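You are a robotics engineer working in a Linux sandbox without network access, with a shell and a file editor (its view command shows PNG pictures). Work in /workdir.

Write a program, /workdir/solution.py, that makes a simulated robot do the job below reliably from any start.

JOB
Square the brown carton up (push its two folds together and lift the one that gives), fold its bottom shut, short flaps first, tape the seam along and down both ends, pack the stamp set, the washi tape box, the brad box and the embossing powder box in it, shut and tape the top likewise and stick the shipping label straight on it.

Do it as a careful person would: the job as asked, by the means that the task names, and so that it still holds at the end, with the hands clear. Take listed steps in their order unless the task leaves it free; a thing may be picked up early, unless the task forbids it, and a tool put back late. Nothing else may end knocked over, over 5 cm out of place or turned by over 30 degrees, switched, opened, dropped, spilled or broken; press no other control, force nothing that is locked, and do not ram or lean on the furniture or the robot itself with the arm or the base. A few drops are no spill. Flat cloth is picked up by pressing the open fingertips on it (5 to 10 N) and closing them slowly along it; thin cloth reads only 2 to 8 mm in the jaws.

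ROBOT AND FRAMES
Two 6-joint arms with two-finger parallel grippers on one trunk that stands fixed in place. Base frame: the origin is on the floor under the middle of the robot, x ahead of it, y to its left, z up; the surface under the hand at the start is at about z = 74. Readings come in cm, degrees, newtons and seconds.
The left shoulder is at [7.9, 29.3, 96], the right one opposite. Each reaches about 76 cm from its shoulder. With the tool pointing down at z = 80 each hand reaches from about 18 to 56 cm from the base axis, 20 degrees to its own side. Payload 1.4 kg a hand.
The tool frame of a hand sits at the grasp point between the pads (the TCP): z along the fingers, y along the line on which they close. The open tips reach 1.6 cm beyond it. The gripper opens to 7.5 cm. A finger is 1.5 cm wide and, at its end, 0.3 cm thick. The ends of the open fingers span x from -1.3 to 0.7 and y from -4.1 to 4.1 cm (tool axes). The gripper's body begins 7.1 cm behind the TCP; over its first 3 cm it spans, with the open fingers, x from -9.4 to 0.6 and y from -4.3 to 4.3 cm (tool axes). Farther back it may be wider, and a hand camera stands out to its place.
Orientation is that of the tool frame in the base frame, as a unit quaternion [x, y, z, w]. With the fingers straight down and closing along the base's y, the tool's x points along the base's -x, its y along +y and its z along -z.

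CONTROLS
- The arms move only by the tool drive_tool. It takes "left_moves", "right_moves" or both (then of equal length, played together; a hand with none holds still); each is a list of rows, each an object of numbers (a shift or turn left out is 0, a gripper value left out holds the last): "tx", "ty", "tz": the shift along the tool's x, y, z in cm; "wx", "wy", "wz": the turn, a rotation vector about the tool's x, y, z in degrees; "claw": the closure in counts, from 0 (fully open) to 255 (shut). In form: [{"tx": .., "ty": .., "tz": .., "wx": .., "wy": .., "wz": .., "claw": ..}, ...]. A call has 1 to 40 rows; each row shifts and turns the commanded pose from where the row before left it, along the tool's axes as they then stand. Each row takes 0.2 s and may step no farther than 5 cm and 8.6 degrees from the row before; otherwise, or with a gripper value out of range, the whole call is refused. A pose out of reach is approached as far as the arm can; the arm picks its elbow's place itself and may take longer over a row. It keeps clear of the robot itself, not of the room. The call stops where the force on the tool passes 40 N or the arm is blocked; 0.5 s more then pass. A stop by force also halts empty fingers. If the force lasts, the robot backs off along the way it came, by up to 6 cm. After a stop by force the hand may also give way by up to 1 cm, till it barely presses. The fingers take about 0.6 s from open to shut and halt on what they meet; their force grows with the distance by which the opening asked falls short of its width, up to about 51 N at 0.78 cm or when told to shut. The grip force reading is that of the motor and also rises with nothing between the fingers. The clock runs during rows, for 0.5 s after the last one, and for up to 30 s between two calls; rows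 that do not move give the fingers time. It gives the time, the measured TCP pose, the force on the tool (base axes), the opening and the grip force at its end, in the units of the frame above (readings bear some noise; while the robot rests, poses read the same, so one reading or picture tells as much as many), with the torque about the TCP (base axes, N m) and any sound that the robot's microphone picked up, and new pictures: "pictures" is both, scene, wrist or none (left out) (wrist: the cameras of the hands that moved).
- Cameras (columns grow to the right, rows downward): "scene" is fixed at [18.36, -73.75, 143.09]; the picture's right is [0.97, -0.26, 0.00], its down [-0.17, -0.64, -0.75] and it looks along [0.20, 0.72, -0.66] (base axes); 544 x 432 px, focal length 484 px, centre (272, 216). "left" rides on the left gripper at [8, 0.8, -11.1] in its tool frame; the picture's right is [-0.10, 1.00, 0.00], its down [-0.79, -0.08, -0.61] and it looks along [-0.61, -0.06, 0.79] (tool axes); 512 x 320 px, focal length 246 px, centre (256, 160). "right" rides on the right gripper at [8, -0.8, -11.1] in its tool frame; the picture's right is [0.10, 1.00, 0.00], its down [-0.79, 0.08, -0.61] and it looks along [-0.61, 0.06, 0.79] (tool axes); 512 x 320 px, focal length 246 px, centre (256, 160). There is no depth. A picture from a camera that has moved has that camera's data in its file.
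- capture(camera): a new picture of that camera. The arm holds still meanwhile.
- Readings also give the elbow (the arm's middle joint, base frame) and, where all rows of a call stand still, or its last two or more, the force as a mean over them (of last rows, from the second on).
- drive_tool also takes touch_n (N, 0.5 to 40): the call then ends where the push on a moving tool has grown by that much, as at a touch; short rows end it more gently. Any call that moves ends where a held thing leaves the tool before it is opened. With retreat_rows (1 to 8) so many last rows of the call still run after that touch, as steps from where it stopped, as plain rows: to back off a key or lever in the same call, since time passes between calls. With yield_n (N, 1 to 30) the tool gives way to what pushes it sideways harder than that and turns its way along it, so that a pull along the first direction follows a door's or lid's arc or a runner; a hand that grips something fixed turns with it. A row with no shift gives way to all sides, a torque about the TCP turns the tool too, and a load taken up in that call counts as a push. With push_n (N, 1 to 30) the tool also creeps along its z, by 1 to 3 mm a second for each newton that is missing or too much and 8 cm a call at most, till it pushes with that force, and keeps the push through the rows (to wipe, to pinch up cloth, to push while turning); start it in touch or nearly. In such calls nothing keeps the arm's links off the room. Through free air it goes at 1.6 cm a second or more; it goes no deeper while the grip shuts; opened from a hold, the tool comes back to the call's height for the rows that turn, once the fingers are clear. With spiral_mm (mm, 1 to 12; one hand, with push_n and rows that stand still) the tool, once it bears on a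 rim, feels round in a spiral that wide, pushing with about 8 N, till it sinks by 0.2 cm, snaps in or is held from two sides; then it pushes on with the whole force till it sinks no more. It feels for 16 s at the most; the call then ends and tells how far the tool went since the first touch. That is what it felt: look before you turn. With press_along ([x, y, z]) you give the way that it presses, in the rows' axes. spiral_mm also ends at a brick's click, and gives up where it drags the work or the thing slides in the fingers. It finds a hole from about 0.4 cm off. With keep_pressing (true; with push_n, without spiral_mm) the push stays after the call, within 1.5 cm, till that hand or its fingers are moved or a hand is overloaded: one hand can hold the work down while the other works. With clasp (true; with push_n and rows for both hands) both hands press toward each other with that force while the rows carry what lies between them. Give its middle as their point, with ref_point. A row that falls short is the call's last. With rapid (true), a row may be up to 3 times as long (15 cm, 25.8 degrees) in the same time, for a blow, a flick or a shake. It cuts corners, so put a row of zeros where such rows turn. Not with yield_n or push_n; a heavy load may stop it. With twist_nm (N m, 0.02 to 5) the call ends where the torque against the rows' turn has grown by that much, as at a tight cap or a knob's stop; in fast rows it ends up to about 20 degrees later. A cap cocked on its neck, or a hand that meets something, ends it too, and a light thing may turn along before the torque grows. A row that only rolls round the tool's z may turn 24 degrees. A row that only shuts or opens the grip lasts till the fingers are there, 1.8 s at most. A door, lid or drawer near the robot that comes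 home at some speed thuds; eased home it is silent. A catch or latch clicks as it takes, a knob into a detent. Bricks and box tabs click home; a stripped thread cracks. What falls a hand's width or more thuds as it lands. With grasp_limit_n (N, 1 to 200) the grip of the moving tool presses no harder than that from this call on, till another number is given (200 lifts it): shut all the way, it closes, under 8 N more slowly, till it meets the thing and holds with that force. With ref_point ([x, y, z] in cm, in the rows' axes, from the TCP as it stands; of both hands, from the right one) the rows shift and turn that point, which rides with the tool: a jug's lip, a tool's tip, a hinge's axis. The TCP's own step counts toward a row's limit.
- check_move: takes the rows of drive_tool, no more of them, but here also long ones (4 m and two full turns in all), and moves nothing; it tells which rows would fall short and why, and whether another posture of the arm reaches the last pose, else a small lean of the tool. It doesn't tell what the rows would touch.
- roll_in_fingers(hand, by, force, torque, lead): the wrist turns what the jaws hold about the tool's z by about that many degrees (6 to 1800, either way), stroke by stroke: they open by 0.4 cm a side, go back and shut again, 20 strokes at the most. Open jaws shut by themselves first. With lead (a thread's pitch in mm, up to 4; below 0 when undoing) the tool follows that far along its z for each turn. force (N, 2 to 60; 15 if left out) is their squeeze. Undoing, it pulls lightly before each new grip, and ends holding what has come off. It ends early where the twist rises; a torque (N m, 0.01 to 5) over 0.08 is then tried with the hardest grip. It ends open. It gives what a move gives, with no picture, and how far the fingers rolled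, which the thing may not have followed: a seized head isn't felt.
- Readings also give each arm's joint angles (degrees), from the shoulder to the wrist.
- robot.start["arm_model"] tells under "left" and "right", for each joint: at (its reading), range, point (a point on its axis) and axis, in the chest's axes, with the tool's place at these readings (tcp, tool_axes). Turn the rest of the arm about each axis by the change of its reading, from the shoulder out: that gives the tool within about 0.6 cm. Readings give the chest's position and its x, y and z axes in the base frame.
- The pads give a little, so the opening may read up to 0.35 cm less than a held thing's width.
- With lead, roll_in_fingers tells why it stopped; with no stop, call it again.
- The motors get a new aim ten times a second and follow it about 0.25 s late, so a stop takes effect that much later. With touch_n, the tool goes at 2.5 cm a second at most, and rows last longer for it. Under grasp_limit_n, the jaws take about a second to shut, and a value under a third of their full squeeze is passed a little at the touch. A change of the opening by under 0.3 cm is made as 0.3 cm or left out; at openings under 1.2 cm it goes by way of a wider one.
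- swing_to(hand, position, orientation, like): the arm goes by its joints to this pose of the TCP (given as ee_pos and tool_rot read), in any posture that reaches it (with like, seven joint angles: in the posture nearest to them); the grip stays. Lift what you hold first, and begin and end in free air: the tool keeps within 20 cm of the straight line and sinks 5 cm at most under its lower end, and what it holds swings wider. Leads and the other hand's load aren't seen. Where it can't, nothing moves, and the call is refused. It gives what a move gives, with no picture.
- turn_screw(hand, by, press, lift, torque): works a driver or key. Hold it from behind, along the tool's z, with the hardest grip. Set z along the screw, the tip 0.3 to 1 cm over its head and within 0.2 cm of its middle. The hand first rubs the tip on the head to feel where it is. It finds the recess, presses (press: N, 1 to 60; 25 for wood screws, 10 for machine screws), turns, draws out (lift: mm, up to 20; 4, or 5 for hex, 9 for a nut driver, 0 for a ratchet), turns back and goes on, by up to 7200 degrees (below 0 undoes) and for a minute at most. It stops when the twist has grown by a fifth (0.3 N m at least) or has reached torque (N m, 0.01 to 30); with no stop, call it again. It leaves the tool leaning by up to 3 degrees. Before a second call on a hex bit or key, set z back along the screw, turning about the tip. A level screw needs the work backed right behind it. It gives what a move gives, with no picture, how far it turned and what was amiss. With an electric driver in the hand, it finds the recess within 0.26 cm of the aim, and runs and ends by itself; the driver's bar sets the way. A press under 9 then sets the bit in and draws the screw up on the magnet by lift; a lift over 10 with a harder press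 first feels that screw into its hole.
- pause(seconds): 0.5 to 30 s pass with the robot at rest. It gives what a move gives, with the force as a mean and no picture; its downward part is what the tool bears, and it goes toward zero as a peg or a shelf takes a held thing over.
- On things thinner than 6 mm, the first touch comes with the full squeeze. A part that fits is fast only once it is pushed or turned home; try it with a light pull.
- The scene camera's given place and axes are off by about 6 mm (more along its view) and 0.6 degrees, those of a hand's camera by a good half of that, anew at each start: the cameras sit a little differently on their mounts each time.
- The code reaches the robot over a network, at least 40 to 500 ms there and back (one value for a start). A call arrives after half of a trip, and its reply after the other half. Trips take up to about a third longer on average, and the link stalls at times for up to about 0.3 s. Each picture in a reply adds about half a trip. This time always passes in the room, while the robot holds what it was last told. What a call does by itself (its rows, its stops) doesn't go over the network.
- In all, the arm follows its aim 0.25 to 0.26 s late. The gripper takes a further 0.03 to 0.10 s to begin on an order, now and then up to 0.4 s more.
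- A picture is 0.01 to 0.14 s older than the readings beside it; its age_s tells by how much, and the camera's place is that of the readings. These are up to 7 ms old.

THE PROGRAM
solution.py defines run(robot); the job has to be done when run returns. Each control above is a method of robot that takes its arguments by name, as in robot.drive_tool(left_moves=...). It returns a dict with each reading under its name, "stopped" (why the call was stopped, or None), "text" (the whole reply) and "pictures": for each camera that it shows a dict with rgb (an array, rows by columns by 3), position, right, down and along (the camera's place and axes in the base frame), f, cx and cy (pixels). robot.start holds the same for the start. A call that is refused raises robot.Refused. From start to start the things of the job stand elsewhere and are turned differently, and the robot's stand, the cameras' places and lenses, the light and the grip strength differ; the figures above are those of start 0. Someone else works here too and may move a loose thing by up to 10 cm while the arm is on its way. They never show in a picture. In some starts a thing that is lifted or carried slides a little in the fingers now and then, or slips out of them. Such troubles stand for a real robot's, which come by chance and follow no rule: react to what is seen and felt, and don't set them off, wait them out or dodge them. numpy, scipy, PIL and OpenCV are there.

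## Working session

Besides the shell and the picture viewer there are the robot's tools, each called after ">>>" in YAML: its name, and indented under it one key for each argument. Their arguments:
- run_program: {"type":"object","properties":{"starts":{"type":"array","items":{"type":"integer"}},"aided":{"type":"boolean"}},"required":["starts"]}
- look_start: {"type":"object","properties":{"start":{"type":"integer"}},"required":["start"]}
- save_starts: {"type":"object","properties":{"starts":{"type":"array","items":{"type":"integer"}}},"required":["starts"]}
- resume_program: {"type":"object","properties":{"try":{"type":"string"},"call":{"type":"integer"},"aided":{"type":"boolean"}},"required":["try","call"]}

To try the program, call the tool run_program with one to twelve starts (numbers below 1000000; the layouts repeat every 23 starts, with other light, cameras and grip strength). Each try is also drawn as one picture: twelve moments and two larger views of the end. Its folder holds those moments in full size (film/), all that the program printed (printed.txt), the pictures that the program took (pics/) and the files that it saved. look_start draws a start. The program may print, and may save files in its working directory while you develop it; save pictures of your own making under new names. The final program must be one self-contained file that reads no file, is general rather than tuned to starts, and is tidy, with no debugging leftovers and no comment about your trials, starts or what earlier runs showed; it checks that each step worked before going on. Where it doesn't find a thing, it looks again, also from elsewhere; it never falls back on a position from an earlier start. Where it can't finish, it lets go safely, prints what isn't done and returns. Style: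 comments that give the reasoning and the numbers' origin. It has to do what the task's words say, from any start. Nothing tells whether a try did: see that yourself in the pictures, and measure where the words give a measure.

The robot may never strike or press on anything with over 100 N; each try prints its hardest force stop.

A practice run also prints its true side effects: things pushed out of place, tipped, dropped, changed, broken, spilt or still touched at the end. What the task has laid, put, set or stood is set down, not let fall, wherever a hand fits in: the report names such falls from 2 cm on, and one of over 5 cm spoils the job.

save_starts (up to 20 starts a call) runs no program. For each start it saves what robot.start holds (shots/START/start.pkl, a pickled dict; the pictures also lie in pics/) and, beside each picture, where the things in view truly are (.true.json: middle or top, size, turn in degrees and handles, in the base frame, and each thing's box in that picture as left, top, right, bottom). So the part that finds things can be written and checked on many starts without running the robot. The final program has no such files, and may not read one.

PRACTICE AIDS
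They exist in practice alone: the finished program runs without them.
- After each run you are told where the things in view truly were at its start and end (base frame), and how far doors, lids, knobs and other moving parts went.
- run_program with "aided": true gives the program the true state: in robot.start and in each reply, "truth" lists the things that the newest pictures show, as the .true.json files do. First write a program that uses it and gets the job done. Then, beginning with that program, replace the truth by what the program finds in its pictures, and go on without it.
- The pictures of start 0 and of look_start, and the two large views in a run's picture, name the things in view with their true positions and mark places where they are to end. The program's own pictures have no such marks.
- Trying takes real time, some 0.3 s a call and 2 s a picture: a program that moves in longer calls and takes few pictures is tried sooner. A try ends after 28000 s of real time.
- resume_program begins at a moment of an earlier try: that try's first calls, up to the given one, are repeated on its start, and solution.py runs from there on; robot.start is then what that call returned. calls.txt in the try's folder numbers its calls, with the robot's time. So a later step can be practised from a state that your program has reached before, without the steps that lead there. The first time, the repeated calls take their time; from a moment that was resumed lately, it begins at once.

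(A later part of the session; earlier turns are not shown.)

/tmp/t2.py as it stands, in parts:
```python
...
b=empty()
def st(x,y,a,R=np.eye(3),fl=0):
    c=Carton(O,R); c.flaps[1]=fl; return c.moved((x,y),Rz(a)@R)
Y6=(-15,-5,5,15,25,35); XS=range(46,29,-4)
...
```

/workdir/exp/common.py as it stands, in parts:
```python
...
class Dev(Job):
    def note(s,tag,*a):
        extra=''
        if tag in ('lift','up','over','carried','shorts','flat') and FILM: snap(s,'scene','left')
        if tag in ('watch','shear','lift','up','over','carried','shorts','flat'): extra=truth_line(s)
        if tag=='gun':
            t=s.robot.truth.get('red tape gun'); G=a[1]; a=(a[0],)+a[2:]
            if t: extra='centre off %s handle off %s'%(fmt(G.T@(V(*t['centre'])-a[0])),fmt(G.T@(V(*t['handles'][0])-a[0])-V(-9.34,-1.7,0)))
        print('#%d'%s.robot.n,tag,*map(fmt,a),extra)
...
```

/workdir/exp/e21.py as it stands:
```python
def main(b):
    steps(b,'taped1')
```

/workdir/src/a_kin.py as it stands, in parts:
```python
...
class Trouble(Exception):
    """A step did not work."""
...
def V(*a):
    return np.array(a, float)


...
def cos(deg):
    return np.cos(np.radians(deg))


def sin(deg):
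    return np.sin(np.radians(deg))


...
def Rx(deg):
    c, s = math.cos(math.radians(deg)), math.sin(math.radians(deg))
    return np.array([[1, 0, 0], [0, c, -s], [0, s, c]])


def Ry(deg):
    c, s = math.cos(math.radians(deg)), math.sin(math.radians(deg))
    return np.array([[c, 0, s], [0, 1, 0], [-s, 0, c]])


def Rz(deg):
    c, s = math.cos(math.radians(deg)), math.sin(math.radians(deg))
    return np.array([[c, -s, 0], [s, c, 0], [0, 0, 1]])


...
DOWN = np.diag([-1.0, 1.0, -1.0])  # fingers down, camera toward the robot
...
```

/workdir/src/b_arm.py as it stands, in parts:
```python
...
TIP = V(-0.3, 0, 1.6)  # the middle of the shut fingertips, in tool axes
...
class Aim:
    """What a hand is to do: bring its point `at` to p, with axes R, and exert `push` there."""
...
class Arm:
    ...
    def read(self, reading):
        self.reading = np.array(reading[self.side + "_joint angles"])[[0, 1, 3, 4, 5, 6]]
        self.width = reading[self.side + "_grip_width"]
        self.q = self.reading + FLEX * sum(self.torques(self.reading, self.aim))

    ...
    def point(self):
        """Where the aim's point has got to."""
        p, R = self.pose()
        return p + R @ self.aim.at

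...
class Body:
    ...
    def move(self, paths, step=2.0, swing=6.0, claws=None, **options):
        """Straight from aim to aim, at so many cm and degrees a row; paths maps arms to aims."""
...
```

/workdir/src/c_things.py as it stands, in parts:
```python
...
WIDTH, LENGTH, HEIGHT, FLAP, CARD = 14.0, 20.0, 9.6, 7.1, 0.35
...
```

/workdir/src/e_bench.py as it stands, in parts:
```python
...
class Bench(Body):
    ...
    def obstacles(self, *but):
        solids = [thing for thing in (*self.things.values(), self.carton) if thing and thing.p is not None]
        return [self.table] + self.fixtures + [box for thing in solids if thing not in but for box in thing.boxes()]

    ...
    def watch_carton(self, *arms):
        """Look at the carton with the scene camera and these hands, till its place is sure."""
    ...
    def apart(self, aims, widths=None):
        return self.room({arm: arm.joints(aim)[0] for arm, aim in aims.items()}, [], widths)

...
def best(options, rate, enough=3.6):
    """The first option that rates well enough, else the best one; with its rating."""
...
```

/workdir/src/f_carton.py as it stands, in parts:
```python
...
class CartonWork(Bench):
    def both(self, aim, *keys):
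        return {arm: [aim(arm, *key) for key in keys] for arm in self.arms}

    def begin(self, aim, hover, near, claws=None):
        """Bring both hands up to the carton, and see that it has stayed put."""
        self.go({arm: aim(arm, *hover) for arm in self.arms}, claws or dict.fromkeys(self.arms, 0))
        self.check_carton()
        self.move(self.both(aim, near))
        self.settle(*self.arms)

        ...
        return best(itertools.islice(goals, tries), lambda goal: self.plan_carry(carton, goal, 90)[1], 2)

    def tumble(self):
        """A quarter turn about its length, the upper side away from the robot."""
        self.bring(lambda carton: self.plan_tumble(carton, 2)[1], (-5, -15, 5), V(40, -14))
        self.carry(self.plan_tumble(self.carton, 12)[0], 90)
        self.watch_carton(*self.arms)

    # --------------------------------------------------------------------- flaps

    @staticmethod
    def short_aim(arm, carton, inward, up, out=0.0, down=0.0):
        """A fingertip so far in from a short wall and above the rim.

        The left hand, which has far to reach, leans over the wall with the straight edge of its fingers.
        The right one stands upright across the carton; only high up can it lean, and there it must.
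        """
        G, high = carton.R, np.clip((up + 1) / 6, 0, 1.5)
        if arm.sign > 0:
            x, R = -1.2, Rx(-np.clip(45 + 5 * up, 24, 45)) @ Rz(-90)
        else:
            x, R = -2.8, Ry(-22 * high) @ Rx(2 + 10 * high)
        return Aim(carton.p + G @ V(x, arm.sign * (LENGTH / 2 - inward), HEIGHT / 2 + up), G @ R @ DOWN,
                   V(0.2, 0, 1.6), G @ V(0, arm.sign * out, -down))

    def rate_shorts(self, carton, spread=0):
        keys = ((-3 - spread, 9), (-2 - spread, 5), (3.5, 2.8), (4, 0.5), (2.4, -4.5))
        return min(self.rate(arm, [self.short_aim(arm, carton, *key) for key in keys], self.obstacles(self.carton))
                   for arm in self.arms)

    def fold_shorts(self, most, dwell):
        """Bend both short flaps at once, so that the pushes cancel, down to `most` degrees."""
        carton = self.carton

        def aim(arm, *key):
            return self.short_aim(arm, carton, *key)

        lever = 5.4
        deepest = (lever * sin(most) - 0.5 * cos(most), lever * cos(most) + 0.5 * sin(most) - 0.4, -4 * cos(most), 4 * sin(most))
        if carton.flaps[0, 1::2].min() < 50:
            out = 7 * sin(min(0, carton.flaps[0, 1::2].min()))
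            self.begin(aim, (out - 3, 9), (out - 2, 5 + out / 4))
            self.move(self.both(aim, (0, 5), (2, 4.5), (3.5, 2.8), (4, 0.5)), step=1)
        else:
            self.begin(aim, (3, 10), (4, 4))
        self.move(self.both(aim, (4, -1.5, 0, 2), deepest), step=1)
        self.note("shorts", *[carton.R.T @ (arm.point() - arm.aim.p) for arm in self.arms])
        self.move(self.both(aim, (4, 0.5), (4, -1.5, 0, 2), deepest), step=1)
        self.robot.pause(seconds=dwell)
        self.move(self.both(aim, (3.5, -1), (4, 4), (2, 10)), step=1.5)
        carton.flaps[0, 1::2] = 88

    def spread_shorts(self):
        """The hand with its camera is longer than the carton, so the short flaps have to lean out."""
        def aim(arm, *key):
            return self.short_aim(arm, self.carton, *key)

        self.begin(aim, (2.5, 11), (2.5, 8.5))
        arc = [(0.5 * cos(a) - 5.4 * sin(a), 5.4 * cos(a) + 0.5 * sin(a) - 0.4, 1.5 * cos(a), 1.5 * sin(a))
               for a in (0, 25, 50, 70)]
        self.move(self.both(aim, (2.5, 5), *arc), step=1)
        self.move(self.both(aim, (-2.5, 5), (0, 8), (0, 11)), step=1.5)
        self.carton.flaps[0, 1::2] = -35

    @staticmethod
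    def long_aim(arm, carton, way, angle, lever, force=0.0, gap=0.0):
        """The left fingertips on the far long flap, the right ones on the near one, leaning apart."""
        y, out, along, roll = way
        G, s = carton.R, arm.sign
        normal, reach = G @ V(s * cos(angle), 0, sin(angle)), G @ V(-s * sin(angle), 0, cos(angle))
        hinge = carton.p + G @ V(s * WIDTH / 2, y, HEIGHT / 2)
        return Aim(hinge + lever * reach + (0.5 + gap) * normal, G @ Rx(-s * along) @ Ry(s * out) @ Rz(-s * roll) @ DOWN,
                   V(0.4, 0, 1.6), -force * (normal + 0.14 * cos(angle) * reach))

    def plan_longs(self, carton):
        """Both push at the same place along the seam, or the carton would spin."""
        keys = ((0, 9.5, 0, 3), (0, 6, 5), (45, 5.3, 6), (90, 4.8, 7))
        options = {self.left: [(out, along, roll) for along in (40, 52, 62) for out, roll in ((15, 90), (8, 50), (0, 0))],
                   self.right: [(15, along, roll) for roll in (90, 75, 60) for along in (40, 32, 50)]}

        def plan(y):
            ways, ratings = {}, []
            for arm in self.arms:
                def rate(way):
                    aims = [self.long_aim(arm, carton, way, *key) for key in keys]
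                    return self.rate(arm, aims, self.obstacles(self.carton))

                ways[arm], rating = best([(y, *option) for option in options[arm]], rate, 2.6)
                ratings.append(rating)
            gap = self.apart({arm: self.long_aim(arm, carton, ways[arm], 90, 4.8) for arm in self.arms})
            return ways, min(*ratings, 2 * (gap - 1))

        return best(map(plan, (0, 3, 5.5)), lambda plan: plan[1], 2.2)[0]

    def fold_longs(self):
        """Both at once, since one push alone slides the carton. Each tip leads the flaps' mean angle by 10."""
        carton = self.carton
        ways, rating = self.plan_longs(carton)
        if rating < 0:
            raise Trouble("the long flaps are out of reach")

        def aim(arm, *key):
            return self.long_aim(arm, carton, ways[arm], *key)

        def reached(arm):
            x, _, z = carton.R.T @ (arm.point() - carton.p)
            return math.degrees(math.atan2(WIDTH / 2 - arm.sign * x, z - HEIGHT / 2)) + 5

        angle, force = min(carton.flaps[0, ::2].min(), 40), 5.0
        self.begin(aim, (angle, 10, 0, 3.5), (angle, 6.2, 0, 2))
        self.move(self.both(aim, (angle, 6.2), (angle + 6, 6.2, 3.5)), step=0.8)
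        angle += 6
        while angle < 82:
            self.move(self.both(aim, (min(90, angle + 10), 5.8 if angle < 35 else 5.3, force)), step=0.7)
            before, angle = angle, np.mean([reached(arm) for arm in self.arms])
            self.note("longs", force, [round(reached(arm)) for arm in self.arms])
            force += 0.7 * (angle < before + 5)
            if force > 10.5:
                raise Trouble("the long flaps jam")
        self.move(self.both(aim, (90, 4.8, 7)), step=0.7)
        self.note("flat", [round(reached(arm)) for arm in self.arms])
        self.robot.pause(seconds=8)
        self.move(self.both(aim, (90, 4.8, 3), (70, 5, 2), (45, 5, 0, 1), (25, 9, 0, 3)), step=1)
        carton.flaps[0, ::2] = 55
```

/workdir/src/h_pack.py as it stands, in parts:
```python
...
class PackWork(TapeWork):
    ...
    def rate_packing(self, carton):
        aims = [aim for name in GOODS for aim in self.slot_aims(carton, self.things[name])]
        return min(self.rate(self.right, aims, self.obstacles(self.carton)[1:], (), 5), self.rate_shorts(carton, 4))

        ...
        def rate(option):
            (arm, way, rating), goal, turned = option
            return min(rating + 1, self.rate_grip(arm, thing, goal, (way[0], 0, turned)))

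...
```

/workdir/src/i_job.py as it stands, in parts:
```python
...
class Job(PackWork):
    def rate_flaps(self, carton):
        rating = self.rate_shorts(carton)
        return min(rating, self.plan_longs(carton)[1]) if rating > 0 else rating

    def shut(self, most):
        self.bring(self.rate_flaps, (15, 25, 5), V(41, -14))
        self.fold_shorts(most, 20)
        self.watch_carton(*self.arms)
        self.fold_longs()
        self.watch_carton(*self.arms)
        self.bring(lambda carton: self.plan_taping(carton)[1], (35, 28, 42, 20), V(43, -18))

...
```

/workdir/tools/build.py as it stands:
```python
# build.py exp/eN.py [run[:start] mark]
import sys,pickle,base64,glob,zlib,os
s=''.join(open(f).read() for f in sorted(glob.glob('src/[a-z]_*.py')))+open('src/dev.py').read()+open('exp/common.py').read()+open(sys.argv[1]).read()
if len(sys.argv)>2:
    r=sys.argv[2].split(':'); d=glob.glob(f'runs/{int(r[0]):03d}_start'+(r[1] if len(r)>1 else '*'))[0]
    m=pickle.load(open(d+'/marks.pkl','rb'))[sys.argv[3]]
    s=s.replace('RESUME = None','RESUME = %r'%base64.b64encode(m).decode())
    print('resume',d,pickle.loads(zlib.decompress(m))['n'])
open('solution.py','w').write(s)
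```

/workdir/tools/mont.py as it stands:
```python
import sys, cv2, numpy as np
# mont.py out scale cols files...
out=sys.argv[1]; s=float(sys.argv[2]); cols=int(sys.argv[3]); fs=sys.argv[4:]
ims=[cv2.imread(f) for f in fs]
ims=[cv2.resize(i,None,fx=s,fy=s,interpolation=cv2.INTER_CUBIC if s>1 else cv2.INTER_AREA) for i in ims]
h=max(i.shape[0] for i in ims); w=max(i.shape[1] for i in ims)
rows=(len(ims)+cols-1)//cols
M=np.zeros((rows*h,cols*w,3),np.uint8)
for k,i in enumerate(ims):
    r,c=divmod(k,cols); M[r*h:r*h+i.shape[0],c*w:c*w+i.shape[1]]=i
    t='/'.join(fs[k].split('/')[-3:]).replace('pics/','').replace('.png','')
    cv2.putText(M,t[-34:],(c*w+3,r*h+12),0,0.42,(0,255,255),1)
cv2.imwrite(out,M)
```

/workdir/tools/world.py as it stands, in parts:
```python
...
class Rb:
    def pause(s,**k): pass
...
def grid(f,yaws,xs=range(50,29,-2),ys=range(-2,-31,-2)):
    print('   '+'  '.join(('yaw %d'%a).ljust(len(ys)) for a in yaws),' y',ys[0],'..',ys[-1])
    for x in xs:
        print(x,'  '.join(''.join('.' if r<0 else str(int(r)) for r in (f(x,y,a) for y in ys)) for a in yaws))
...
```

View /workdir/v/a.png

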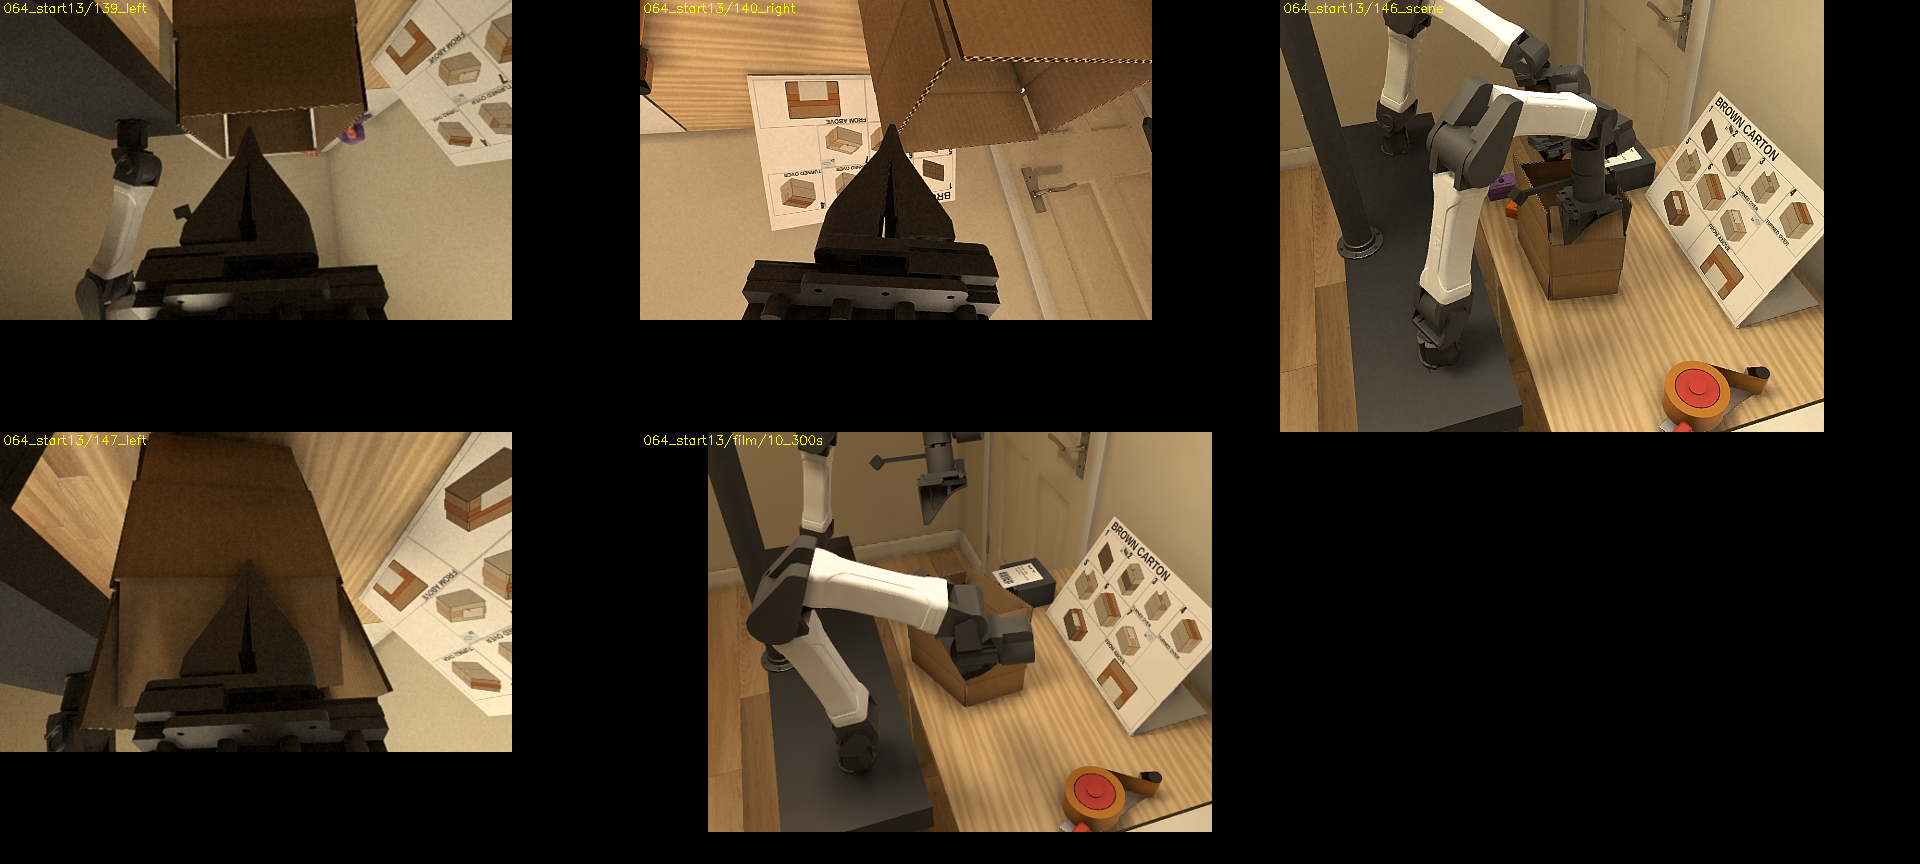

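```bash
cd /workdir && cat tools/world.py tools/lib.py; cat /tmp/t2.py | head -40
```

```text
# planning-only dry run over layouts: world.py 0-22 [from_step] [-v]
exec(open('/workdir/tools/lib.py').read())
import sys
LAY=json.load(open('/workdir/tools/layouts.json')); VERB='-v' in sys.argv
def fmt(a):
    if isinstance(a,Carton): return 'C(%.0f,%.0f,%.0f)'%(*a.p[:2],heading(a.R))
    if isinstance(a,Thing): return a.name[:5]
    if isinstance(a,(float,np.floating)): return '%.1f'%a
    if isinstance(a,np.ndarray): return str(np.round(a,1).tolist())
    if isinstance(a,(tuple,list)): return '('+' '.join(map(fmt,a))+')'
    return str(a)
SHOW=os.environ.get('SHOW','bring').split(',')
class Rb:
    def pause(s,**k): pass
class Dry(Job):
    def note(s,*a):
        if a[0] in SHOW or VERB: s.out.append(' '.join(map(fmt,a)))
    def survey(s):
        L=s.L
        for k,x in L['things'].items(): t=s.things[k]; t.p,t.R=t.on_table(V(*x))
        if s.label.R[0,0]<0: s.label.R=s.label.R@Rz(180)
        s.gun.p,s.gun.R=s.gun.on_table(V(37.4+L['dx'],-46.9+L['dy'],10))
        s.carton=Carton(O,Ry(-90),2).placed(L['flat'][:2],L['flat'][2]); s.fixtures=[]
        s.near_edge=16+L['dx']
        s.fixtures=[Box(V(L['leaf'],-18.4+L['dy'],TABLE)+share*V(14.6,0,26.5)+10*X,np.eye(3),(21,43,3.4)) for share in np.linspace(.06,.95,8)]
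        s.park(*s.arms,claws=dict.fromkeys(s.arms,0))
    def look(s,*c): s.pics+=len(c); return []
    def watch(s,t,arm): s.peer(arm,t.p[None],24,38)
    def watch_carton(s,*arms):
        for a in arms: s.peer(a,s.carton.corners(),30,48)
    def check_carton(s): s.pics+=3
    def confirm(s,t,a): s.expect=HANDLE_WIDTH if t is s.gun else 0 if t is s.label else t.solids[0][1][1]
    def measure_shear(s,v): pass
    def measure_gun(s):
        try: Job.measure_gun(s)
        except Trouble as e:
            if 'sit well' not in str(e): raise
    def drag(s,g): s.out.append('drag '+fmt(g)); Job.drag(s,g)
    def play(s,poses,claws=None,**k):
        s.calls+=1; s.rows+=len(next(iter(poses.values())))
        for arm,P in poses.items():
            m=min(min((q-Q_LOW).min(),(Q_HIGH-q).min(),8*sp) for q,sp in (inverse(arm.sign,*x) for x in P))
            if m<1.05: s.out.append('!!margin %s %.1f %s'%(arm.side,m,'.'.join(f.name for f in traceback.extract_stack()[-5:-2])))
            arm.q=arm.joints(arm.aim)[0]; arm.reading=arm.q.copy()
            if claws and arm in claws:
                arm.width=claws[arm] or s.expect*(traceback.extract_stack()[-3].name=='seize')
        r=s.room({a:a.q for a in poses},s.fixtures)
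        if r<0.3: s.out.append('!!room %.1f %s'%(r,'.'.join(f.name for f in traceback.extract_stack()[-5:-2])))
def mk(n):
    r=Rb(); r.start=pickle.load(open(f'/workdir/shots/{n}/start.pkl','rb')); b=Dry(r); b.L=LAY[str(n)]; b.out=[]; b.calls=b.rows=b.pics=b.expect=0
    return b
def empty():
    b=mk(13); b.survey(); b.fixtures=[]; b.carton=None
    for t in b.things.values(): t.p=None
    return b
def grid(f,yaws,xs=range(50,29,-2),ys=range(-2,-31,-2)):
    print('   '+'  '.join(('yaw %d'%a).ljust(len(ys)) for a in yaws),' y',ys[0],'..',ys[-1])
    for x in xs:
        print(x,'  '.join(''.join('.' if r<0 else str(int(r)) for r in (f(x,y,a) for y in ys)) for a in yaws))
def go(n):
    b=mk(n)
    t0=time.time(); ok=True
    for name,step in b.steps():
        t=time.time()
        try: step()
        except Trouble as e: b.out.append('FAIL %s: %s %s'%(name,e,[f.name for f in traceback.extract_tb(e.__traceback__)[1:]])); ok=False; break
        except Exception: b.out.append(traceback.format_exc()[-260:]); ok=False; break
        if time.time()-t>8: b.out.append('%s %.0fs'%(name,time.time()-t))
        if name==STOP: break
    return '%d %s %.0fs calls %d rows %d pics %d | '%(n,'ok' if ok else 'BAD',time.time()-t0,b.calls,b.rows,b.pics)+' | '.join(dict.fromkeys(b.out))
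STOP=([a for a in sys.argv[2:] if a[0]!='-']+[None])[0]
if __name__=='__main__':
    from multiprocessing import Pool
    ns=list(range(23)) if sys.argv[1]=='all' else list(map(int,sys.argv[1].split(',')))
    with Pool(2) as p:
        for o in p.imap(go,ns): print(o,flush=True)
import glob,pickle,os,json
_s=''.join(open(f).read() for f in sorted(glob.glob('/workdir/src/[a-z]_*.py')))+open('/workdir/src/dev.py').read()
exec(compile(_s,'sol','exec'))
CAL13 = dict(left=[-0.01, -0.3, 1.18, 4.31, -0.23, -1.44, 0.42, -1.06, 0.0, 2.13, -0.26, -0.65, 0.01, 0.31, -0.09, -0.12, 0.24, -0.33],
 right=[-0.67, 1.7, 0.36, -6.15, -0.88, 1.88, -0.19, -2.0, -0.01, -3.01, -0.25, -0.1, 0.25, -0.13, -0.06, -0.1, 0.18, 0.11])
def arms(cal=None,n=13):
    st=pickle.load(open(f'/workdir/shots/{n}/start.pkl','rb')); A=[Arm(s,st) for s in SIDES]
    if cal:
        for a in A: a.error=V(*cal[a.side])
    return A
class Cam:
    def __init__(s): s.error=np.zeros(6)
def logviews(run,A,cam=None,start='*'):
    cam=cam or Cam()
    for e in pickle.load(open(glob.glob(f'/workdir/runs/{int(run):03d}_start{start}/log.pkl')[0],'rb')):
        for a in A: a.read(e['last'])
        for k,p in e['pictures'].items():
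            v=View(dict(p,rgb=cv2.imdecode(p['rgb'],1)),dict(left=A[0],right=A[1],scene=cam)[k],A); v.n,v.cam,v.truth=e['n'],k,{t['name']:t for t in e['truth'] or []}
            yield v
def draw(v,pieces=(),things=(),s=1.0,text=''):
    im=v.rgb[...,::-1].copy(); im[v.hidden>0]=im[v.hidden>0]//2+np.array([60,0,0],'u1')
    im=cv2.resize(im,None,fx=s,fy=s,interpolation=cv2.INTER_CUBIC if s>1 else cv2.INTER_AREA)
    P=lambda p: np.round(((v.project(p)+.5)*s-.5)*16).astype(int)
    for e in pieces: a,b=P(np.array([e[0]*.8+e[1]*.2,e[0]*.2+e[1]*.8])); cv2.line(im,tuple(a.tolist()),tuple(b.tolist()),(255,255,0),1,cv2.LINE_AA,4)
    for t in things:
        for c,pts in t.parts:
            if t.p is not None and v.depth(t.p)>5: cv2.polylines(im,[cv2.convexHull(P(t.p+pts@t.R.T).astype('i4'))],True,(255,255,0),1,cv2.LINE_AA,4)
    cv2.putText(im,text,(3,12),0,.42,(0,255,255),1); return im
def sheet(ims,cols=3,out='/workdir/v/a.png'):
    h=max(i.shape[0] for i in ims); w=max(i.shape[1] for i in ims); M=np.zeros(((len(ims)+cols-1)//cols*h,cols*w,3),'u1')
    for k,i in enumerate(ims): r,c=divmod(k,cols); M[r*h:r*h+i.shape[0],c*w:c*w+i.shape[1]]=i
    cv2.imwrite(out,M)
def truecarton(T):
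    """carton pose from truth (z = end of bottom flaps)"""
    c=lambda n:V(*T['brown carton '+n]['centre'])
    l,r=c('left wall'),c('right wall'); y=unit(l-r); z=V(*T['brown carton right wall']['axis']); z=unit(z)
    p=(l+r)/2
    if (c('left bottom flap')-p)@z<0: z=-z
    if y[1]<0: y=-y
    y=unit(y-(y@z)*z); return p,np.column_stack([np.cross(y,z),y,z])
class R0: pass
TN={'label':'shipping label','tape gun':'red tape gun'}
def bench(run,start):
    r=R0(); r.start=pickle.load(open(f'/workdir/shots/{int(start)%23}/start.pkl','rb')); b=Bench(r)
    vs=list(logviews(run,b.arms,b.scene,start)); T={}
    for v in vs: T.update(v.truth)
    return b,vs,T
def truthplace(t,T):
    u=T[TN.get(t.name,t.name)]; return V(*u['centre'][:2],u['yaw']+90*(t.name=='label'))
def gauge(b,T):
    P=np.array([t.place()[:2] for t in b.things.values()]); Q=np.array([truthplace(t,T)[:2] for t in b.things.values()])
    p,q=P-P.mean(0),Q-Q.mean(0); a=np.degrees(np.arctan2((p[:,0]*q[:,1]-p[:,1]*q[:,0]).sum(),(p*q).sum()))
    return (lambda x:Rz(a)@(x-V(*P.mean(0),0))+V(*Q.mean(0),0)),a
import sys; sys.argv=['x','13']
__name__='w'
exec(open('/workdir/tools/world.py').read())
b=empty()
def st(x,y,a,R=np.eye(3),fl=0):
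    c=Carton(O,R); c.flaps[1]=fl; return c.moved((x,y),Rz(a)@R)
Y6=(-15,-5,5,15,25,35); XS=range(46,29,-4)
print('T1'); grid(lambda x,y,a:b.plan_carry(st(x,y,a,Ry(-90)),st(x,y,a),90)[1],Y6,XS)
print('shorts'); grid(lambda x,y,a:b.rate_shorts(st(x,y,a)),Y6,XS)
print('longs'); grid(lambda x,y,a:b.plan_longs(st(x,y,a))[1],Y6,XS)
print('pack'); grid(lambda x,y,a:b.rate_packing(st(x,y,a,fl=90)),Y6,XS)
print('tape1'); grid(lambda x,y,a:b.plan_taping(st(x,y,a))[1],(15,25,35,45),range(50,33,-4))
print('tape2'); grid(lambda x,y,a:b.plan_taping(st(x,y,a,fl=90))[1],(15,25,35,45),range(50,33,-4))
print('label'); grid(lambda x,y,a:b.rate_labelling(st(x,y,a,fl=90)),(15,25,35,45),range(50,33,-4))
```

```bash
cd /workdir && python - <<'EOF'
s=open('src/f_carton.py').read()
i=s.index('    # --------------------------------------------------------------------- flaps')
s=s[:i]+'''    # --------------------------------------------------------------------- flaps

    @staticmethod
    def flap_aim(arm, carton, way, angle, lever, force=0.0, gap=0.0):
        """A fingertip on the outer face of a flap that stands at this angle, so far from its crease.

        The left hand has the left short flap or the far long one, the right hand the opposite one.
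        """
        short, offset, R = way
        out = arm.sign * (Y if short else X)
        crease = out * (LENGTH if short else WIDTH) / 2 + offset * (X if short else Y) + (HEIGHT / 2 - 0.4 * short) * Z
        normal, reach = cos(angle) * out + sin(angle) * Z, cos(angle) * Z - sin(angle) * out
        return Aim(carton.p + carton.R @ (crease + lever * reach + (0.5 + gap) * normal), carton.R @ R @ DOWN,
                   TIP if short else V(0.4, 0, 1.6), -force * carton.R @ (normal + 0.14 * cos(angle) * reach))

    def plan_pair(self, carton, options, keys, walls=()):
        ways, ratings = {}, []
        boxes = self.obstacles(self.carton) + [carton.boxes()[k] for k in walls]
        for arm in self.arms:
            ways[arm], rating = best(options[arm], lambda way: self.rate(
                arm, [self.flap_aim(arm, carton, way, *key) for key in keys], boxes), 2.6)
            ratings.append(rating)
        gap = self.apart({arm: self.flap_aim(arm, carton, ways[arm], 90, 4.8) for arm in self.arms})
        return ways, min(*ratings, 2 * (gap - 1))

    def plan_shorts(self, carton, spread=0):
        """The backs of the fingers push, since their edges slip; 2.8 cm off the middle the hand fits between the long flaps."""
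        options = {arm: [(True, -2.8, Ry(-pitch) @ Rx(-arm.sign * lean)) for lean in leans for pitch in (10, 22, 34)]
                   for arm, leans in zip(self.arms, ((40, 50, 60), (30, 20, 12)))}
        return self.plan_pair(carton, options, ((-spread, 9, 0, 3), (-spread, 6, 3), (45, 5.3, 4), (95, 4.8, 4)), (4, 6))

    def plan_longs(self, carton):
        """The hands lean apart, but push at the same place along the seam, or the carton would spin."""
        turns = {self.left: [(out, along, roll) for along in (40, 52, 62) for out, roll in ((15, 90), (8, 50), (0, 0))],
                 self.right: [(15, along, roll) for roll in (90, 75, 60) for along in (40, 32, 50)]}

        def plan(y):
            options = {arm: [(False, y, Rx(-arm.sign * along) @ Ry(arm.sign * out) @ Rz(-arm.sign * roll))
                             for out, along, roll in turns[arm]] for arm in self.arms}
            return self.plan_pair(carton, options, ((0, 9.5, 0, 3), (0, 6, 5), (45, 5.3, 6), (90, 4.8, 7)))

        return best(map(plan, (0, 3, 5.5)), lambda plan: plan[1], 2.2)[0]

    def fold_pair(self, plan, force, dwell):
        """Two flaps at once, since one push alone slides the carton. Each tip leads the flaps' mean angle by 10."""
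        carton, (ways, rating) = self.carton, plan
        short = ways[self.left][0]
        if rating < -0.5:
            raise Trouble("the flaps are out of reach")

        def aim(arm, *key):
            return self.flap_aim(arm, carton, ways[arm], *key)

        def reached(arm):
            p = carton.R.T @ (arm.point() - carton.p)
            inward = LENGTH / 2 - arm.sign * p[1] if short else WIDTH / 2 - arm.sign * p[0]
            return math.degrees(math.atan2(inward, p[2] - HEIGHT / 2 + 0.4 * short)) + 5

        angle, most = min(carton.flaps[0, short::2].min(), 40), 2 * force
        self.begin(aim, (angle, 10, 0, 3.5), (angle, 6.2, 0, 2))
        self.move(self.both(aim, (angle, 6.2), (angle + 6, 6.2, 0.7 * force)), step=0.8)
        angle += 6
        while angle < 82:
            self.move(self.both(aim, (min(90, angle + 10), 5.8 if angle < 35 else 5.3, force)), step=0.7)
            before, angle = angle, np.mean([reached(arm) for arm in self.arms])
            self.note("pair", force, [round(reached(arm)) for arm in self.arms], *[carton.R.T @ (arm.point() - arm.aim.p) for arm in self.arms])
            force += 0.7 * (angle < before + 5)
            if force > most:
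                raise Trouble("the flaps jam")
        self.move(self.both(aim, (100, 4.8, 4) if short else (90, 4.8, 7)), step=0.7)
        self.note("flat", [round(reached(arm)) for arm in self.arms])
        self.robot.pause(seconds=dwell)
        self.move(self.both(aim, (90, 4.8, 3), (70, 5, 2), (45, 5, 0, 1), (25, 9, 0, 3)), step=1)
        carton.flaps[0, short::2] = 55

    @staticmethod
    def deep_aim(arm, carton, inward, up, out=0.0, down=0.0):
        """A fingertip so far in from a short wall and above the rim, with room to go down inside.

        The left hand, which has far to reach, leans over the wall with the straight edge of its fingers.
        The right one stands upright across the carton; only high up can it lean, and there it must.
        """
        G, high = carton.R, np.clip((up + 1) / 6, 0, 1.5)
        if arm.sign > 0:
            x, R = -1.2, Rx(-np.clip(45 + 5 * up, 24, 45)) @ Rz(-90)
        else:
            x, R = -2.8, Ry(-22 * high) @ Rx(2 + 10 * high)
        return Aim(carton.p + G @ V(x, arm.sign * (LENGTH / 2 - inward), HEIGHT / 2 + up), G @ R @ DOWN,
                   V(0.2, 0, 1.6), G @ V(0, arm.sign * out, -down))

    def rate_deep(self, carton):
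        return min(self.rate(arm, [self.deep_aim(arm, carton, *key) for key in ((3, 9), (4, 4), (4, 0.5), (2.4, -4.5))],
                             self.obstacles(self.carton)) for arm in self.arms)

    def bend_shorts(self, most, dwell):
        """A crease keeps about 0.6 of its greatest bend, so the short flaps are pushed far down inside."""
        carton = self.carton

        def aim(arm, *key):
            return self.deep_aim(arm, carton, *key)

        lever = 5.4
        deepest = (lever * sin(most) - 0.5 * cos(most), lever * cos(most) + 0.5 * sin(most) - 0.4, -4 * cos(most), 4 * sin(most))
        self.begin(aim, (3, 9), (4, 4.5))
        self.move(self.both(aim, (4.5, 2.5, 0, 1), (4.5, 0.5, 0, 2), (4, -1.5, 0, 3), deepest), step=1)
        self.note("shorts", *[carton.R.T @ (arm.point() - arm.aim.p) for arm in self.arms])
        self.move(self.both(aim, (4, 0.5), (4, -1.5, 0, 2), deepest), step=1)
        self.robot.pause(seconds=dwell)
        self.move(self.both(aim, (3.5, -1), (4, 4), (3, 9)), step=1.5)
        carton.flaps[0, 1::2], carton.shear = 88, 90

    def spread_shorts(self):
        """The hand with its camera is longer than the carton, so the short flaps have to lean out."""
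        carton, ways = self.carton, self.plan_shorts(self.carton, 40)[0]

        def aim(arm, angle, lever, force=0, gap=0):
            return self.flap_aim(arm, carton, ways[arm], angle, lever, -force, -1 - gap)

        self.begin(aim, (0, 11, 0, 2), (0, 8.5, 0, 2))
        self.move(self.both(aim, (0, 5.5, 0, 2), (0, 5.5), *[(-angle, 5.5, 3) for angle in (10, 30, 50, 65)]), step=1)
        self.move(self.both(aim, (-35, 5.5), (-10, 8), (0, 11)), step=1.5)
        carton.flaps[0, 1::2] = -35
'''
open('src/f_carton.py','w').write(s)
s=open('src/i_job.py').read()
s=s.replace('''        rating = self.rate_shorts(carton)
        return min(rating, self.plan_longs(carton)[1]) if rating > 0 else rating
''','''        rating = self.rate_deep(carton)
        for plan in (self.plan_shorts, self.plan_longs):
            rating = min(rating, plan(carton)[1]) if rating > 0 else rating
        return rating
''')
s=s.replace('''        self.fold_shorts(most, 20)
        self.watch_carton(*self.arms)
        self.fold_longs()
''','''        self.fold_pair(self.plan_shorts(self.carton), 3.5, 1)
        self.watch_carton(*self.arms)
        self.bend_shorts(most, 20)
        self.watch_carton(*self.arms)
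        self.fold_pair(self.plan_longs(self.carton), 5.0, 8)
''')
open('src/i_job.py','w').write(s)
s=open('src/h_pack.py').read()
s=s.replace("self.rate_shorts(carton, 4))","self.plan_shorts(carton, 40)[1])")
open('src/h_pack.py','w').write(s)
s=open('/tmp/t2.py').read()
s=s[:s.index("print('T1')")]+'''
print('shorts'); grid(lambda x,y,a:b.plan_shorts(st(x,y,a))[1],Y6,XS)
print('shorts40'); grid(lambda x,y,a:b.plan_shorts(st(x,y,a,fl=90),40)[1],Y6,XS)
print('deep'); grid(lambda x,y,a:b.rate_deep(st(x,y,a)),Y6,XS)
print('longs'); grid(lambda x,y,a:b.plan_longs(st(x,y,a))[1],Y6,XS)
'''
open('/tmp/t3.py','w').write(s)
EOF
export OMP_NUM_THREADS=1 OPENBLAS_NUM_THREADS=1; time python /tmp/t3.py
```

```text
shorts
   yaw -15          yaw -5           yaw 5            yaw 15           yaw 25           yaw 35           y -2 .. -30
46 233322233333210  333333332222221  33322222211....  ...............  ...............  ...............
42 233333333332223  333333333323222  33333223222211.  2222222211.....  ...............  ...............
38 333333333332323  333333333222322  333333222322221  332223222221...  222222211......  ...............
34 333333333322233  333333332323222  333333222322222  33323233222211.  22332222221....  22222111.......
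30 333333233232222  333333322322222  333332323222222  333322332222211  322233222221...  1........1.....
shorts40
   yaw -15          yaw -5           yaw 5            yaw 15           yaw 25           yaw 35           y -2 .. -30
46 333333333323331  333333333333333  333333333323323  333332333233321  2233333222.....  ...............
42 333333333333332  333333333333333  333333333332333  333333333332333  33233332333322.  33333322221....
38 333333333333333  333333333333333  333333333333333  333333333233323  333332333323333  333332233333221
34 332222222233333  333333333333333  333333333333323  233333333332333  333333332333221  3321111111120..
30 330............  2000000......13  ..3333333333332  133333333333231  23331..........  ...............
deep
   yaw -15          yaw -5           yaw 5            yaw 15           yaw 25           yaw 35           y -2 .. -30
46 ...............  4444332........  44444443.......  334444443......  2333344442.....  ..22333332.....
42 223332.........  444444443......  4444444443.....  44444444442....  44444444443....  33444444443....
38 344444443......  44444444442....  444444444442...  444444444443...  444444444444...  444444444443...
34 444444444442...  444444444444...  4444444444443..  4444444444444..  4444444444444..  4444444444433..
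30 4444444444442..  44444444444442.  44444444444443.  44444444444444.  44444444444433.  44444444444332.
longs
   yaw -15          yaw -5           yaw 5            yaw 15           yaw 25           yaw 35           y -2 .. -30
46 ...............  ...............  ...............  4443243232.....  4444333222222..  333222202......
42 ...............  ...............  33323222.......  44433444323232.  3333343222222..  0333022300.....
38 ...............  2222...........  443344432332...  333344443222222  032333332210...  00000000.......
34 ...............  4334443322.....  333244434432222  03233332332222.  0000002030.....  00000000.......
30 4344322........  3334443443222..  43233334433222.  000003333230...  0000000000.....  00000000.......
real	0m21.508s
user	0m21.232s
sys	0m0.068s
```

```bash
cd /workdir && python - <<'EOF'
s=open('src/f_carton.py').read()
s=s.replace("((-spread, 9, 0, 3), (-spread, 6, 3), (45, 5.3, 4), (95, 4.8, 4))","((-spread, 6.2, 0, 5), (-spread, 6, 3), (45, 5.3, 4), (95, 4.8, 4))")
s=s.replace("((0, 9.5, 0, 3), (0, 6, 5), (45, 5.3, 6), (90, 4.8, 7))","((0, 6.2, 0, 5), (0, 6, 5), (45, 5.3, 6), (90, 4.8, 7))")
s=s.replace("self.begin(aim, (angle, 10, 0, 3.5), (angle, 6.2, 0, 2))","self.begin(aim, (angle, 6.2, 0, 5), (angle, 6.2, 0, 1.5))")
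s=s.replace("(45, 5, 0, 1), (25, 9, 0, 3)), step=1)","(45, 5, 0, 1), (25, 6.2, 0, 4)), step=1)")
open('src/f_carton.py','w').write(s)
EOF
export OMP_NUM_THREADS=1 OPENBLAS_NUM_THREADS=1; python /tmp/t3.py | sed -n '1,7p;22,28p'; python tools/build.py exp/e21.py 64 up
```

```text
shorts
   yaw -15          yaw -5           yaw 5            yaw 15           yaw 25           yaw 35           y -2 .. -30
46 232232323233310  333333333232322  3333323232221..  222222211......  ...............  ...............
42 333333333333323  333333333323233  333333233233222  332323332221...  22222211.......  ...............
38 333333333333323  333333333323322  333333323323322  333323223322221  222333222221...  2222211........
34 333333333333233  333333333323323  333333322322332  333332332333222  32332233322221.  33332222221....
30 333333233333322  333333332232233  333333323323332  333332332333222  333222222222221  1.........121..
longs
   yaw -15          yaw -5           yaw 5            yaw 15           yaw 25           yaw 35           y -2 .. -30
46 ...............  ...............  ...............  433243232......  444433322323222  333332322221...
42 ...............  ...............  223232.........  4443244434343..  333324322322222  003300322100...
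38 ...............  ...............  44324432323....  333344443333322  0032333232222..  000000010......
34 ...............  332443222......  33324443443423.  00333333322222.  00000032020....  000000000......
30 324322.........  3334333332332..  002333344332232  0000002323300..  0000000000.....  00000000.......
resume runs/064_start13 113
```

>>> resume_program:
  try: "064_start13"
  call: 113
  aided: true

```text
start 13: the program ran to its end; ended at 456 s after 115 calls; force stops 0; side effects: tape gun is still touched; picture: runs/065_start13/film.png
truly, at the start (base frame, cm): brown carton middle [36.8, -6.3, 74.2], turned -91.0 degrees; stamp set middle [31.6, 10.8, 75.5], turned -42.0 degrees; brown carton inside top [32.6, -6.2, 81.3], turned -91.0 degrees; washi tape box middle [28.4, 20.3, 75.9], turned 1.0 degrees; brad box middle [46.5, 8.0, 75.2], turned 86.0 degrees; embossing powder box middle [46.3, 18.0, 75.7], turned 12.0 degrees; shipping label middle [56.2, 17.2, 81.5], turned -87.0 degrees; brown carton left bottom flap middle [28.9, -3.1, 74.8], turned to 0.0 degrees (shut 90.0, open 0.0); brown carton front bottom flap middle [28.4, -6.1, 74.2], turned to 0.0 degrees (shut 90.0, open 0.0); brown carton back bottom flap middle [28.1, -20.1, 75.1], turned to 0.0 degrees (shut 90.0, open 0.0); brown carton left wall middle [36.9, -3.3, 74.8], turned to 2.0 degrees (shut 90.0, open 0.0); brown carton right bottom flap middle [28.4, -23.1, 74.4], turned to -0.0 degrees (shut 90.0, open 0.0); brown carton back wall middle [36.5, -20.3, 75.1], turned to 178.0 degrees (shut 90.0, open 0.0); brown carton right wall middle [36.4, -23.3, 74.4], turned to 2.0 degrees (shut 90.0, open 0.0); brown carton left top flap middle [44.9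, -3.5, 74.8], turned to 0.0 degrees (shut 90.0, open 0.0); brown carton front top flap middle [45.2, -6.5, 74.2], turned to 0.0 degrees (shut 90.0, open 0.0)
truly, at the end (base frame, cm): brown carton middle [37.8, -22.1, 85.9], turned -56.0 degrees; stamp set middle [31.6, 11.0, 75.5], turned -40.0 degrees; brown carton inside top [43.7, -18.1, 90.1], turned -56.0 degrees; washi tape box middle [28.4, 20.3, 75.9], turned 1.0 degrees; red tape gun middle [44.6, -39.0, 99.7], turned -13.0 degrees; brown carton front bottom flap middle [40.2, -20.5, 92.9], turned to 53.1 degrees (shut 90.0, open 0.0); brown carton left bottom flap middle [40.0, -12.5, 89.9], turned to 96.2 degrees (shut 90.0, open 0.0); brown carton back bottom flap middle [48.6, -14.5, 94.1], turned to 19.1 degrees (shut 90.0, open 0.0); brown carton right bottom flap middle [47.4, -23.5, 89.7], turned to 99.6 degrees (shut 90.0, open 0.0); brown carton right wall middle [49.4, -26.4, 85.9], turned to 90.8 degrees (shut 90.0, open 0.0); brown carton back wall middle [49.6, -13.9, 85.9], turned to 89.2 degrees (shut 90.0, open 0.0); brown carton front top flap middle [37.9, -22.1, 77.5], turned to 1.4 degrees (shut 90.0, open 0.0); brown carton right top flap middle [49.4, -26.4, 77.9], turned to -0.0 degrees (shut 90.0, open 0.0); carton leaflet middle [70.8, -12.6, 87.3], turned -89.0 degrees
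truly, parts that move: brown carton left bottom flap turns from 90 (shut) to 0 (open) degrees: 0 at the start, 0 to 158.3 on the way, 96.2 at the end; brown carton front bottom flap turns from 90 (shut) to 0 (open) degrees: 0 at the start, 0 to 90.5 on the way, 53.1 at the end; brown carton back bottom flap turns from 90 (shut) to 0 (open) degrees: 0 at the start, 0 to 39 on the way, 19.1 at the end; brown carton left wall turns from 90 (shut) to 0 (open) degrees: 2 at the start, 2 to 135 on the way, 90.8 at the end; brown carton right bottom flap turns from 90 (shut) to 0 (open) degrees: -0 at the start, -0 to 163.9 on the way, 99.6 at the end; brown carton back wall turns from 90 (shut) to 0 (open) degrees: 178 at the start, 45 to 178 on the way, 89.2 at the end; brown carton right wall turns from 90 (shut) to 0 (open) degrees: 2 at the start, 2 to 135 on the way, 90.8 at the end; brown carton left top flap turns from 90 (shut) to 0 (open) degrees: 0 at the start, 0 to 1.1 on the way, 1 at the end
 -0.0 0.1] [0.1 -0.2 -0.1] 
#130 pair 3.5 (81 83) [-0.1 -0.1 0.1] [0.1 -0.3 -0.2] 
#133 flat (98 103) true(36.0,-5.7,85.9,0.8) s88 b:98/104/0/0 t:1/-0/0/1
#140 watch C(36.1,-6.2,-1.1 s93) 0.34 true(35.9,-5.7,85.9,0.6) s87 b:54/58/0/0 t:1/-0/1/1
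#145 check C(36.0,-6.5,0.2 s93) 0.31 0.99 
#152 shorts [-0.3 0.7 -0.2] [-0.1 -0.7 -0.1] true(35.9,-5.7,85.9,0.8) s88 b:158/164/0/0 t:1/-0/1/1
#160 watch C(36.0,-6.1,3.5 s90) 0.34 true(35.9,-5.8,85.9,3.7) s88 b:96/100/0/0 t:1/-0/1/1
#165 check C(36.1,-5.9,3.4 s90) 0.41 1.0 
#169 pair 5.0 (14 15) [0.2 -0.0 -0.1] [-0.1 -0.0 -0.0] 
#170 pair 5.0 (16 22) [0.9 -0.0 0.1] [-0.3 -0.0 -0.0] 
#171 pair 5.7 (23 28) [0.6 -0.0 -0.0] [-0.1 -0.0 -0.1] 
#172 pair 5.7 (30 34) [0.6 -0.1 0.1] [-0.3 0.0 -0.1] 
#173 pair 5.7 (36 39) [0.8 0.0 -0.1] [-0.4 0.0 -0.1] 
#174 pair 5.7 (39 48) [0.8 0.1 0.0] [0.0 0.0 -0.0] 
#175 pair 5.7 (41 55) [1.3 0.0 0.1] [0.0 -0.0 -0.2] 
#176 pair 6.4 (46 62) [1.4 0.0 -0.0] [-0.2 -0.0 -0.6] 
#177 pair 6.4 (49 68) [1.8 -0.0 -0.0] [-0.4 -0.0 -0.7] 
#178 pair 7.1 (52 76) [2.2 0.1 0.0] [-0.8 0.0 -1.0] 
#179 pair 7.1 (63 87) [2.5 0.4 -0.4] [-1.3 -0.1 -1.4] 
#180 pair 7.1 (86 87) [3.2 0.6 -0.6] [-1.5 -0.1 -0.4] 
#183 flat (89 87) true(34.1,-6.0,85.9,6.8) s87 b:96/100/90/20 t:1/-0/8/-1
#190 watch C(33.8,-6.0,9.0 s90) 0.34 true(33.7,-6.1,85.9,9.6) s87 b:96/100/53/19 t:1/-0/2/-1
#190 bring -47.6 C(44.0,-18.0,35.0 s90) 2.2 
#195 check C(33.5,-6.1,7.8 s90) 0.26 1 
#199 clamp 20.9 ((38 15 0) (30 45 0)) [-0.1 0.0 -0.0] [0.1 -0.1 0.0] 
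#202 carried true(43.9,-18.0,86.7,34.6) s91 b:96/100/53/19 t:1/-0/1/0
#209 watch C(43.8,-18.5,33.9 s90) 0.31 true(43.7,-18.0,85.9,34.2) s91 b:96/100/53/19 t:1/-0/1/0
MARK shut1 209 t 419.4
   real 114 s
#214 confirm tape  [0.0 0.0 0.2] 0.92 
#219 seize tape  2.2 [0.1 0.1 -0.1] 
#225 gun [44.8 -39.5 99.5] [0.0 0.0 0.0 0.0 0.0 0.0] 0 0 centre off [-0.2 -0.1 0.5] handle off [-0.1 -0.0 0.7]
Traceback (most recent call last):
  File "solution.py", line 2108, in run
    main(b)
    ~~~~^^^
  File "solution.py", line 2146, in main
    steps(b,'taped1')
    ~~~~~^^^^^^^^^^^^
  File "solution.py", line 2143, in steps
    t=time.time(); step(); b.done+=1; b.robot.mark(name,b); print('   real %.0f s'%(time.time()-t))
                   ~~~~^^
  File "solution.py", line 1806, in tape
    self.measure_gun()
    ~~~~~~~~~~~~~~~~^^
  File "solution.py", line 1762, in measure_gun
    raise Trouble("the tape gun does not sit well in the hand")
<run_path>.Trouble: the tape gun does not sit well in the hand
```

```bash
cd /workdir && ls runs/065_start13/pics/*.png | tail -7 | tr '\n' ' '; python tools/mont.py v/a.png 1 3 $(ls runs/065_start13/pics/*.png | tail -6); grep -n "" runs/065_start13/calls.txt | sed -n '166,168p;219,228p' | cut -c1-80
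```

```text
runs/065_start13/pics/242_scene.png runs/065_start13/pics/244_right.png runs/065_start13/pics/254_scene.png runs/065_start13/pics/256_left.png runs/065_start13/pics/257_scene.png runs/065_start13/pics/258_left.png runs/065_start13/pics/259_right.png 166:166 349.9 s drive_tool
167:167 350.8 s drive_tool
168:168 352.7 s drive_tool
219:219 439.3 s drive_tool
220:220 442.4 s drive_tool
221:221 444.6 s drive_tool
222:222 450.4 s drive_tool
223:223 450.6 s capture
224:224 453.2 s drive_tool
225:225 453.4 s capture
226:226 454.9 s capture
227:227 455.3 s capture
228:228 455.6 s capture
```

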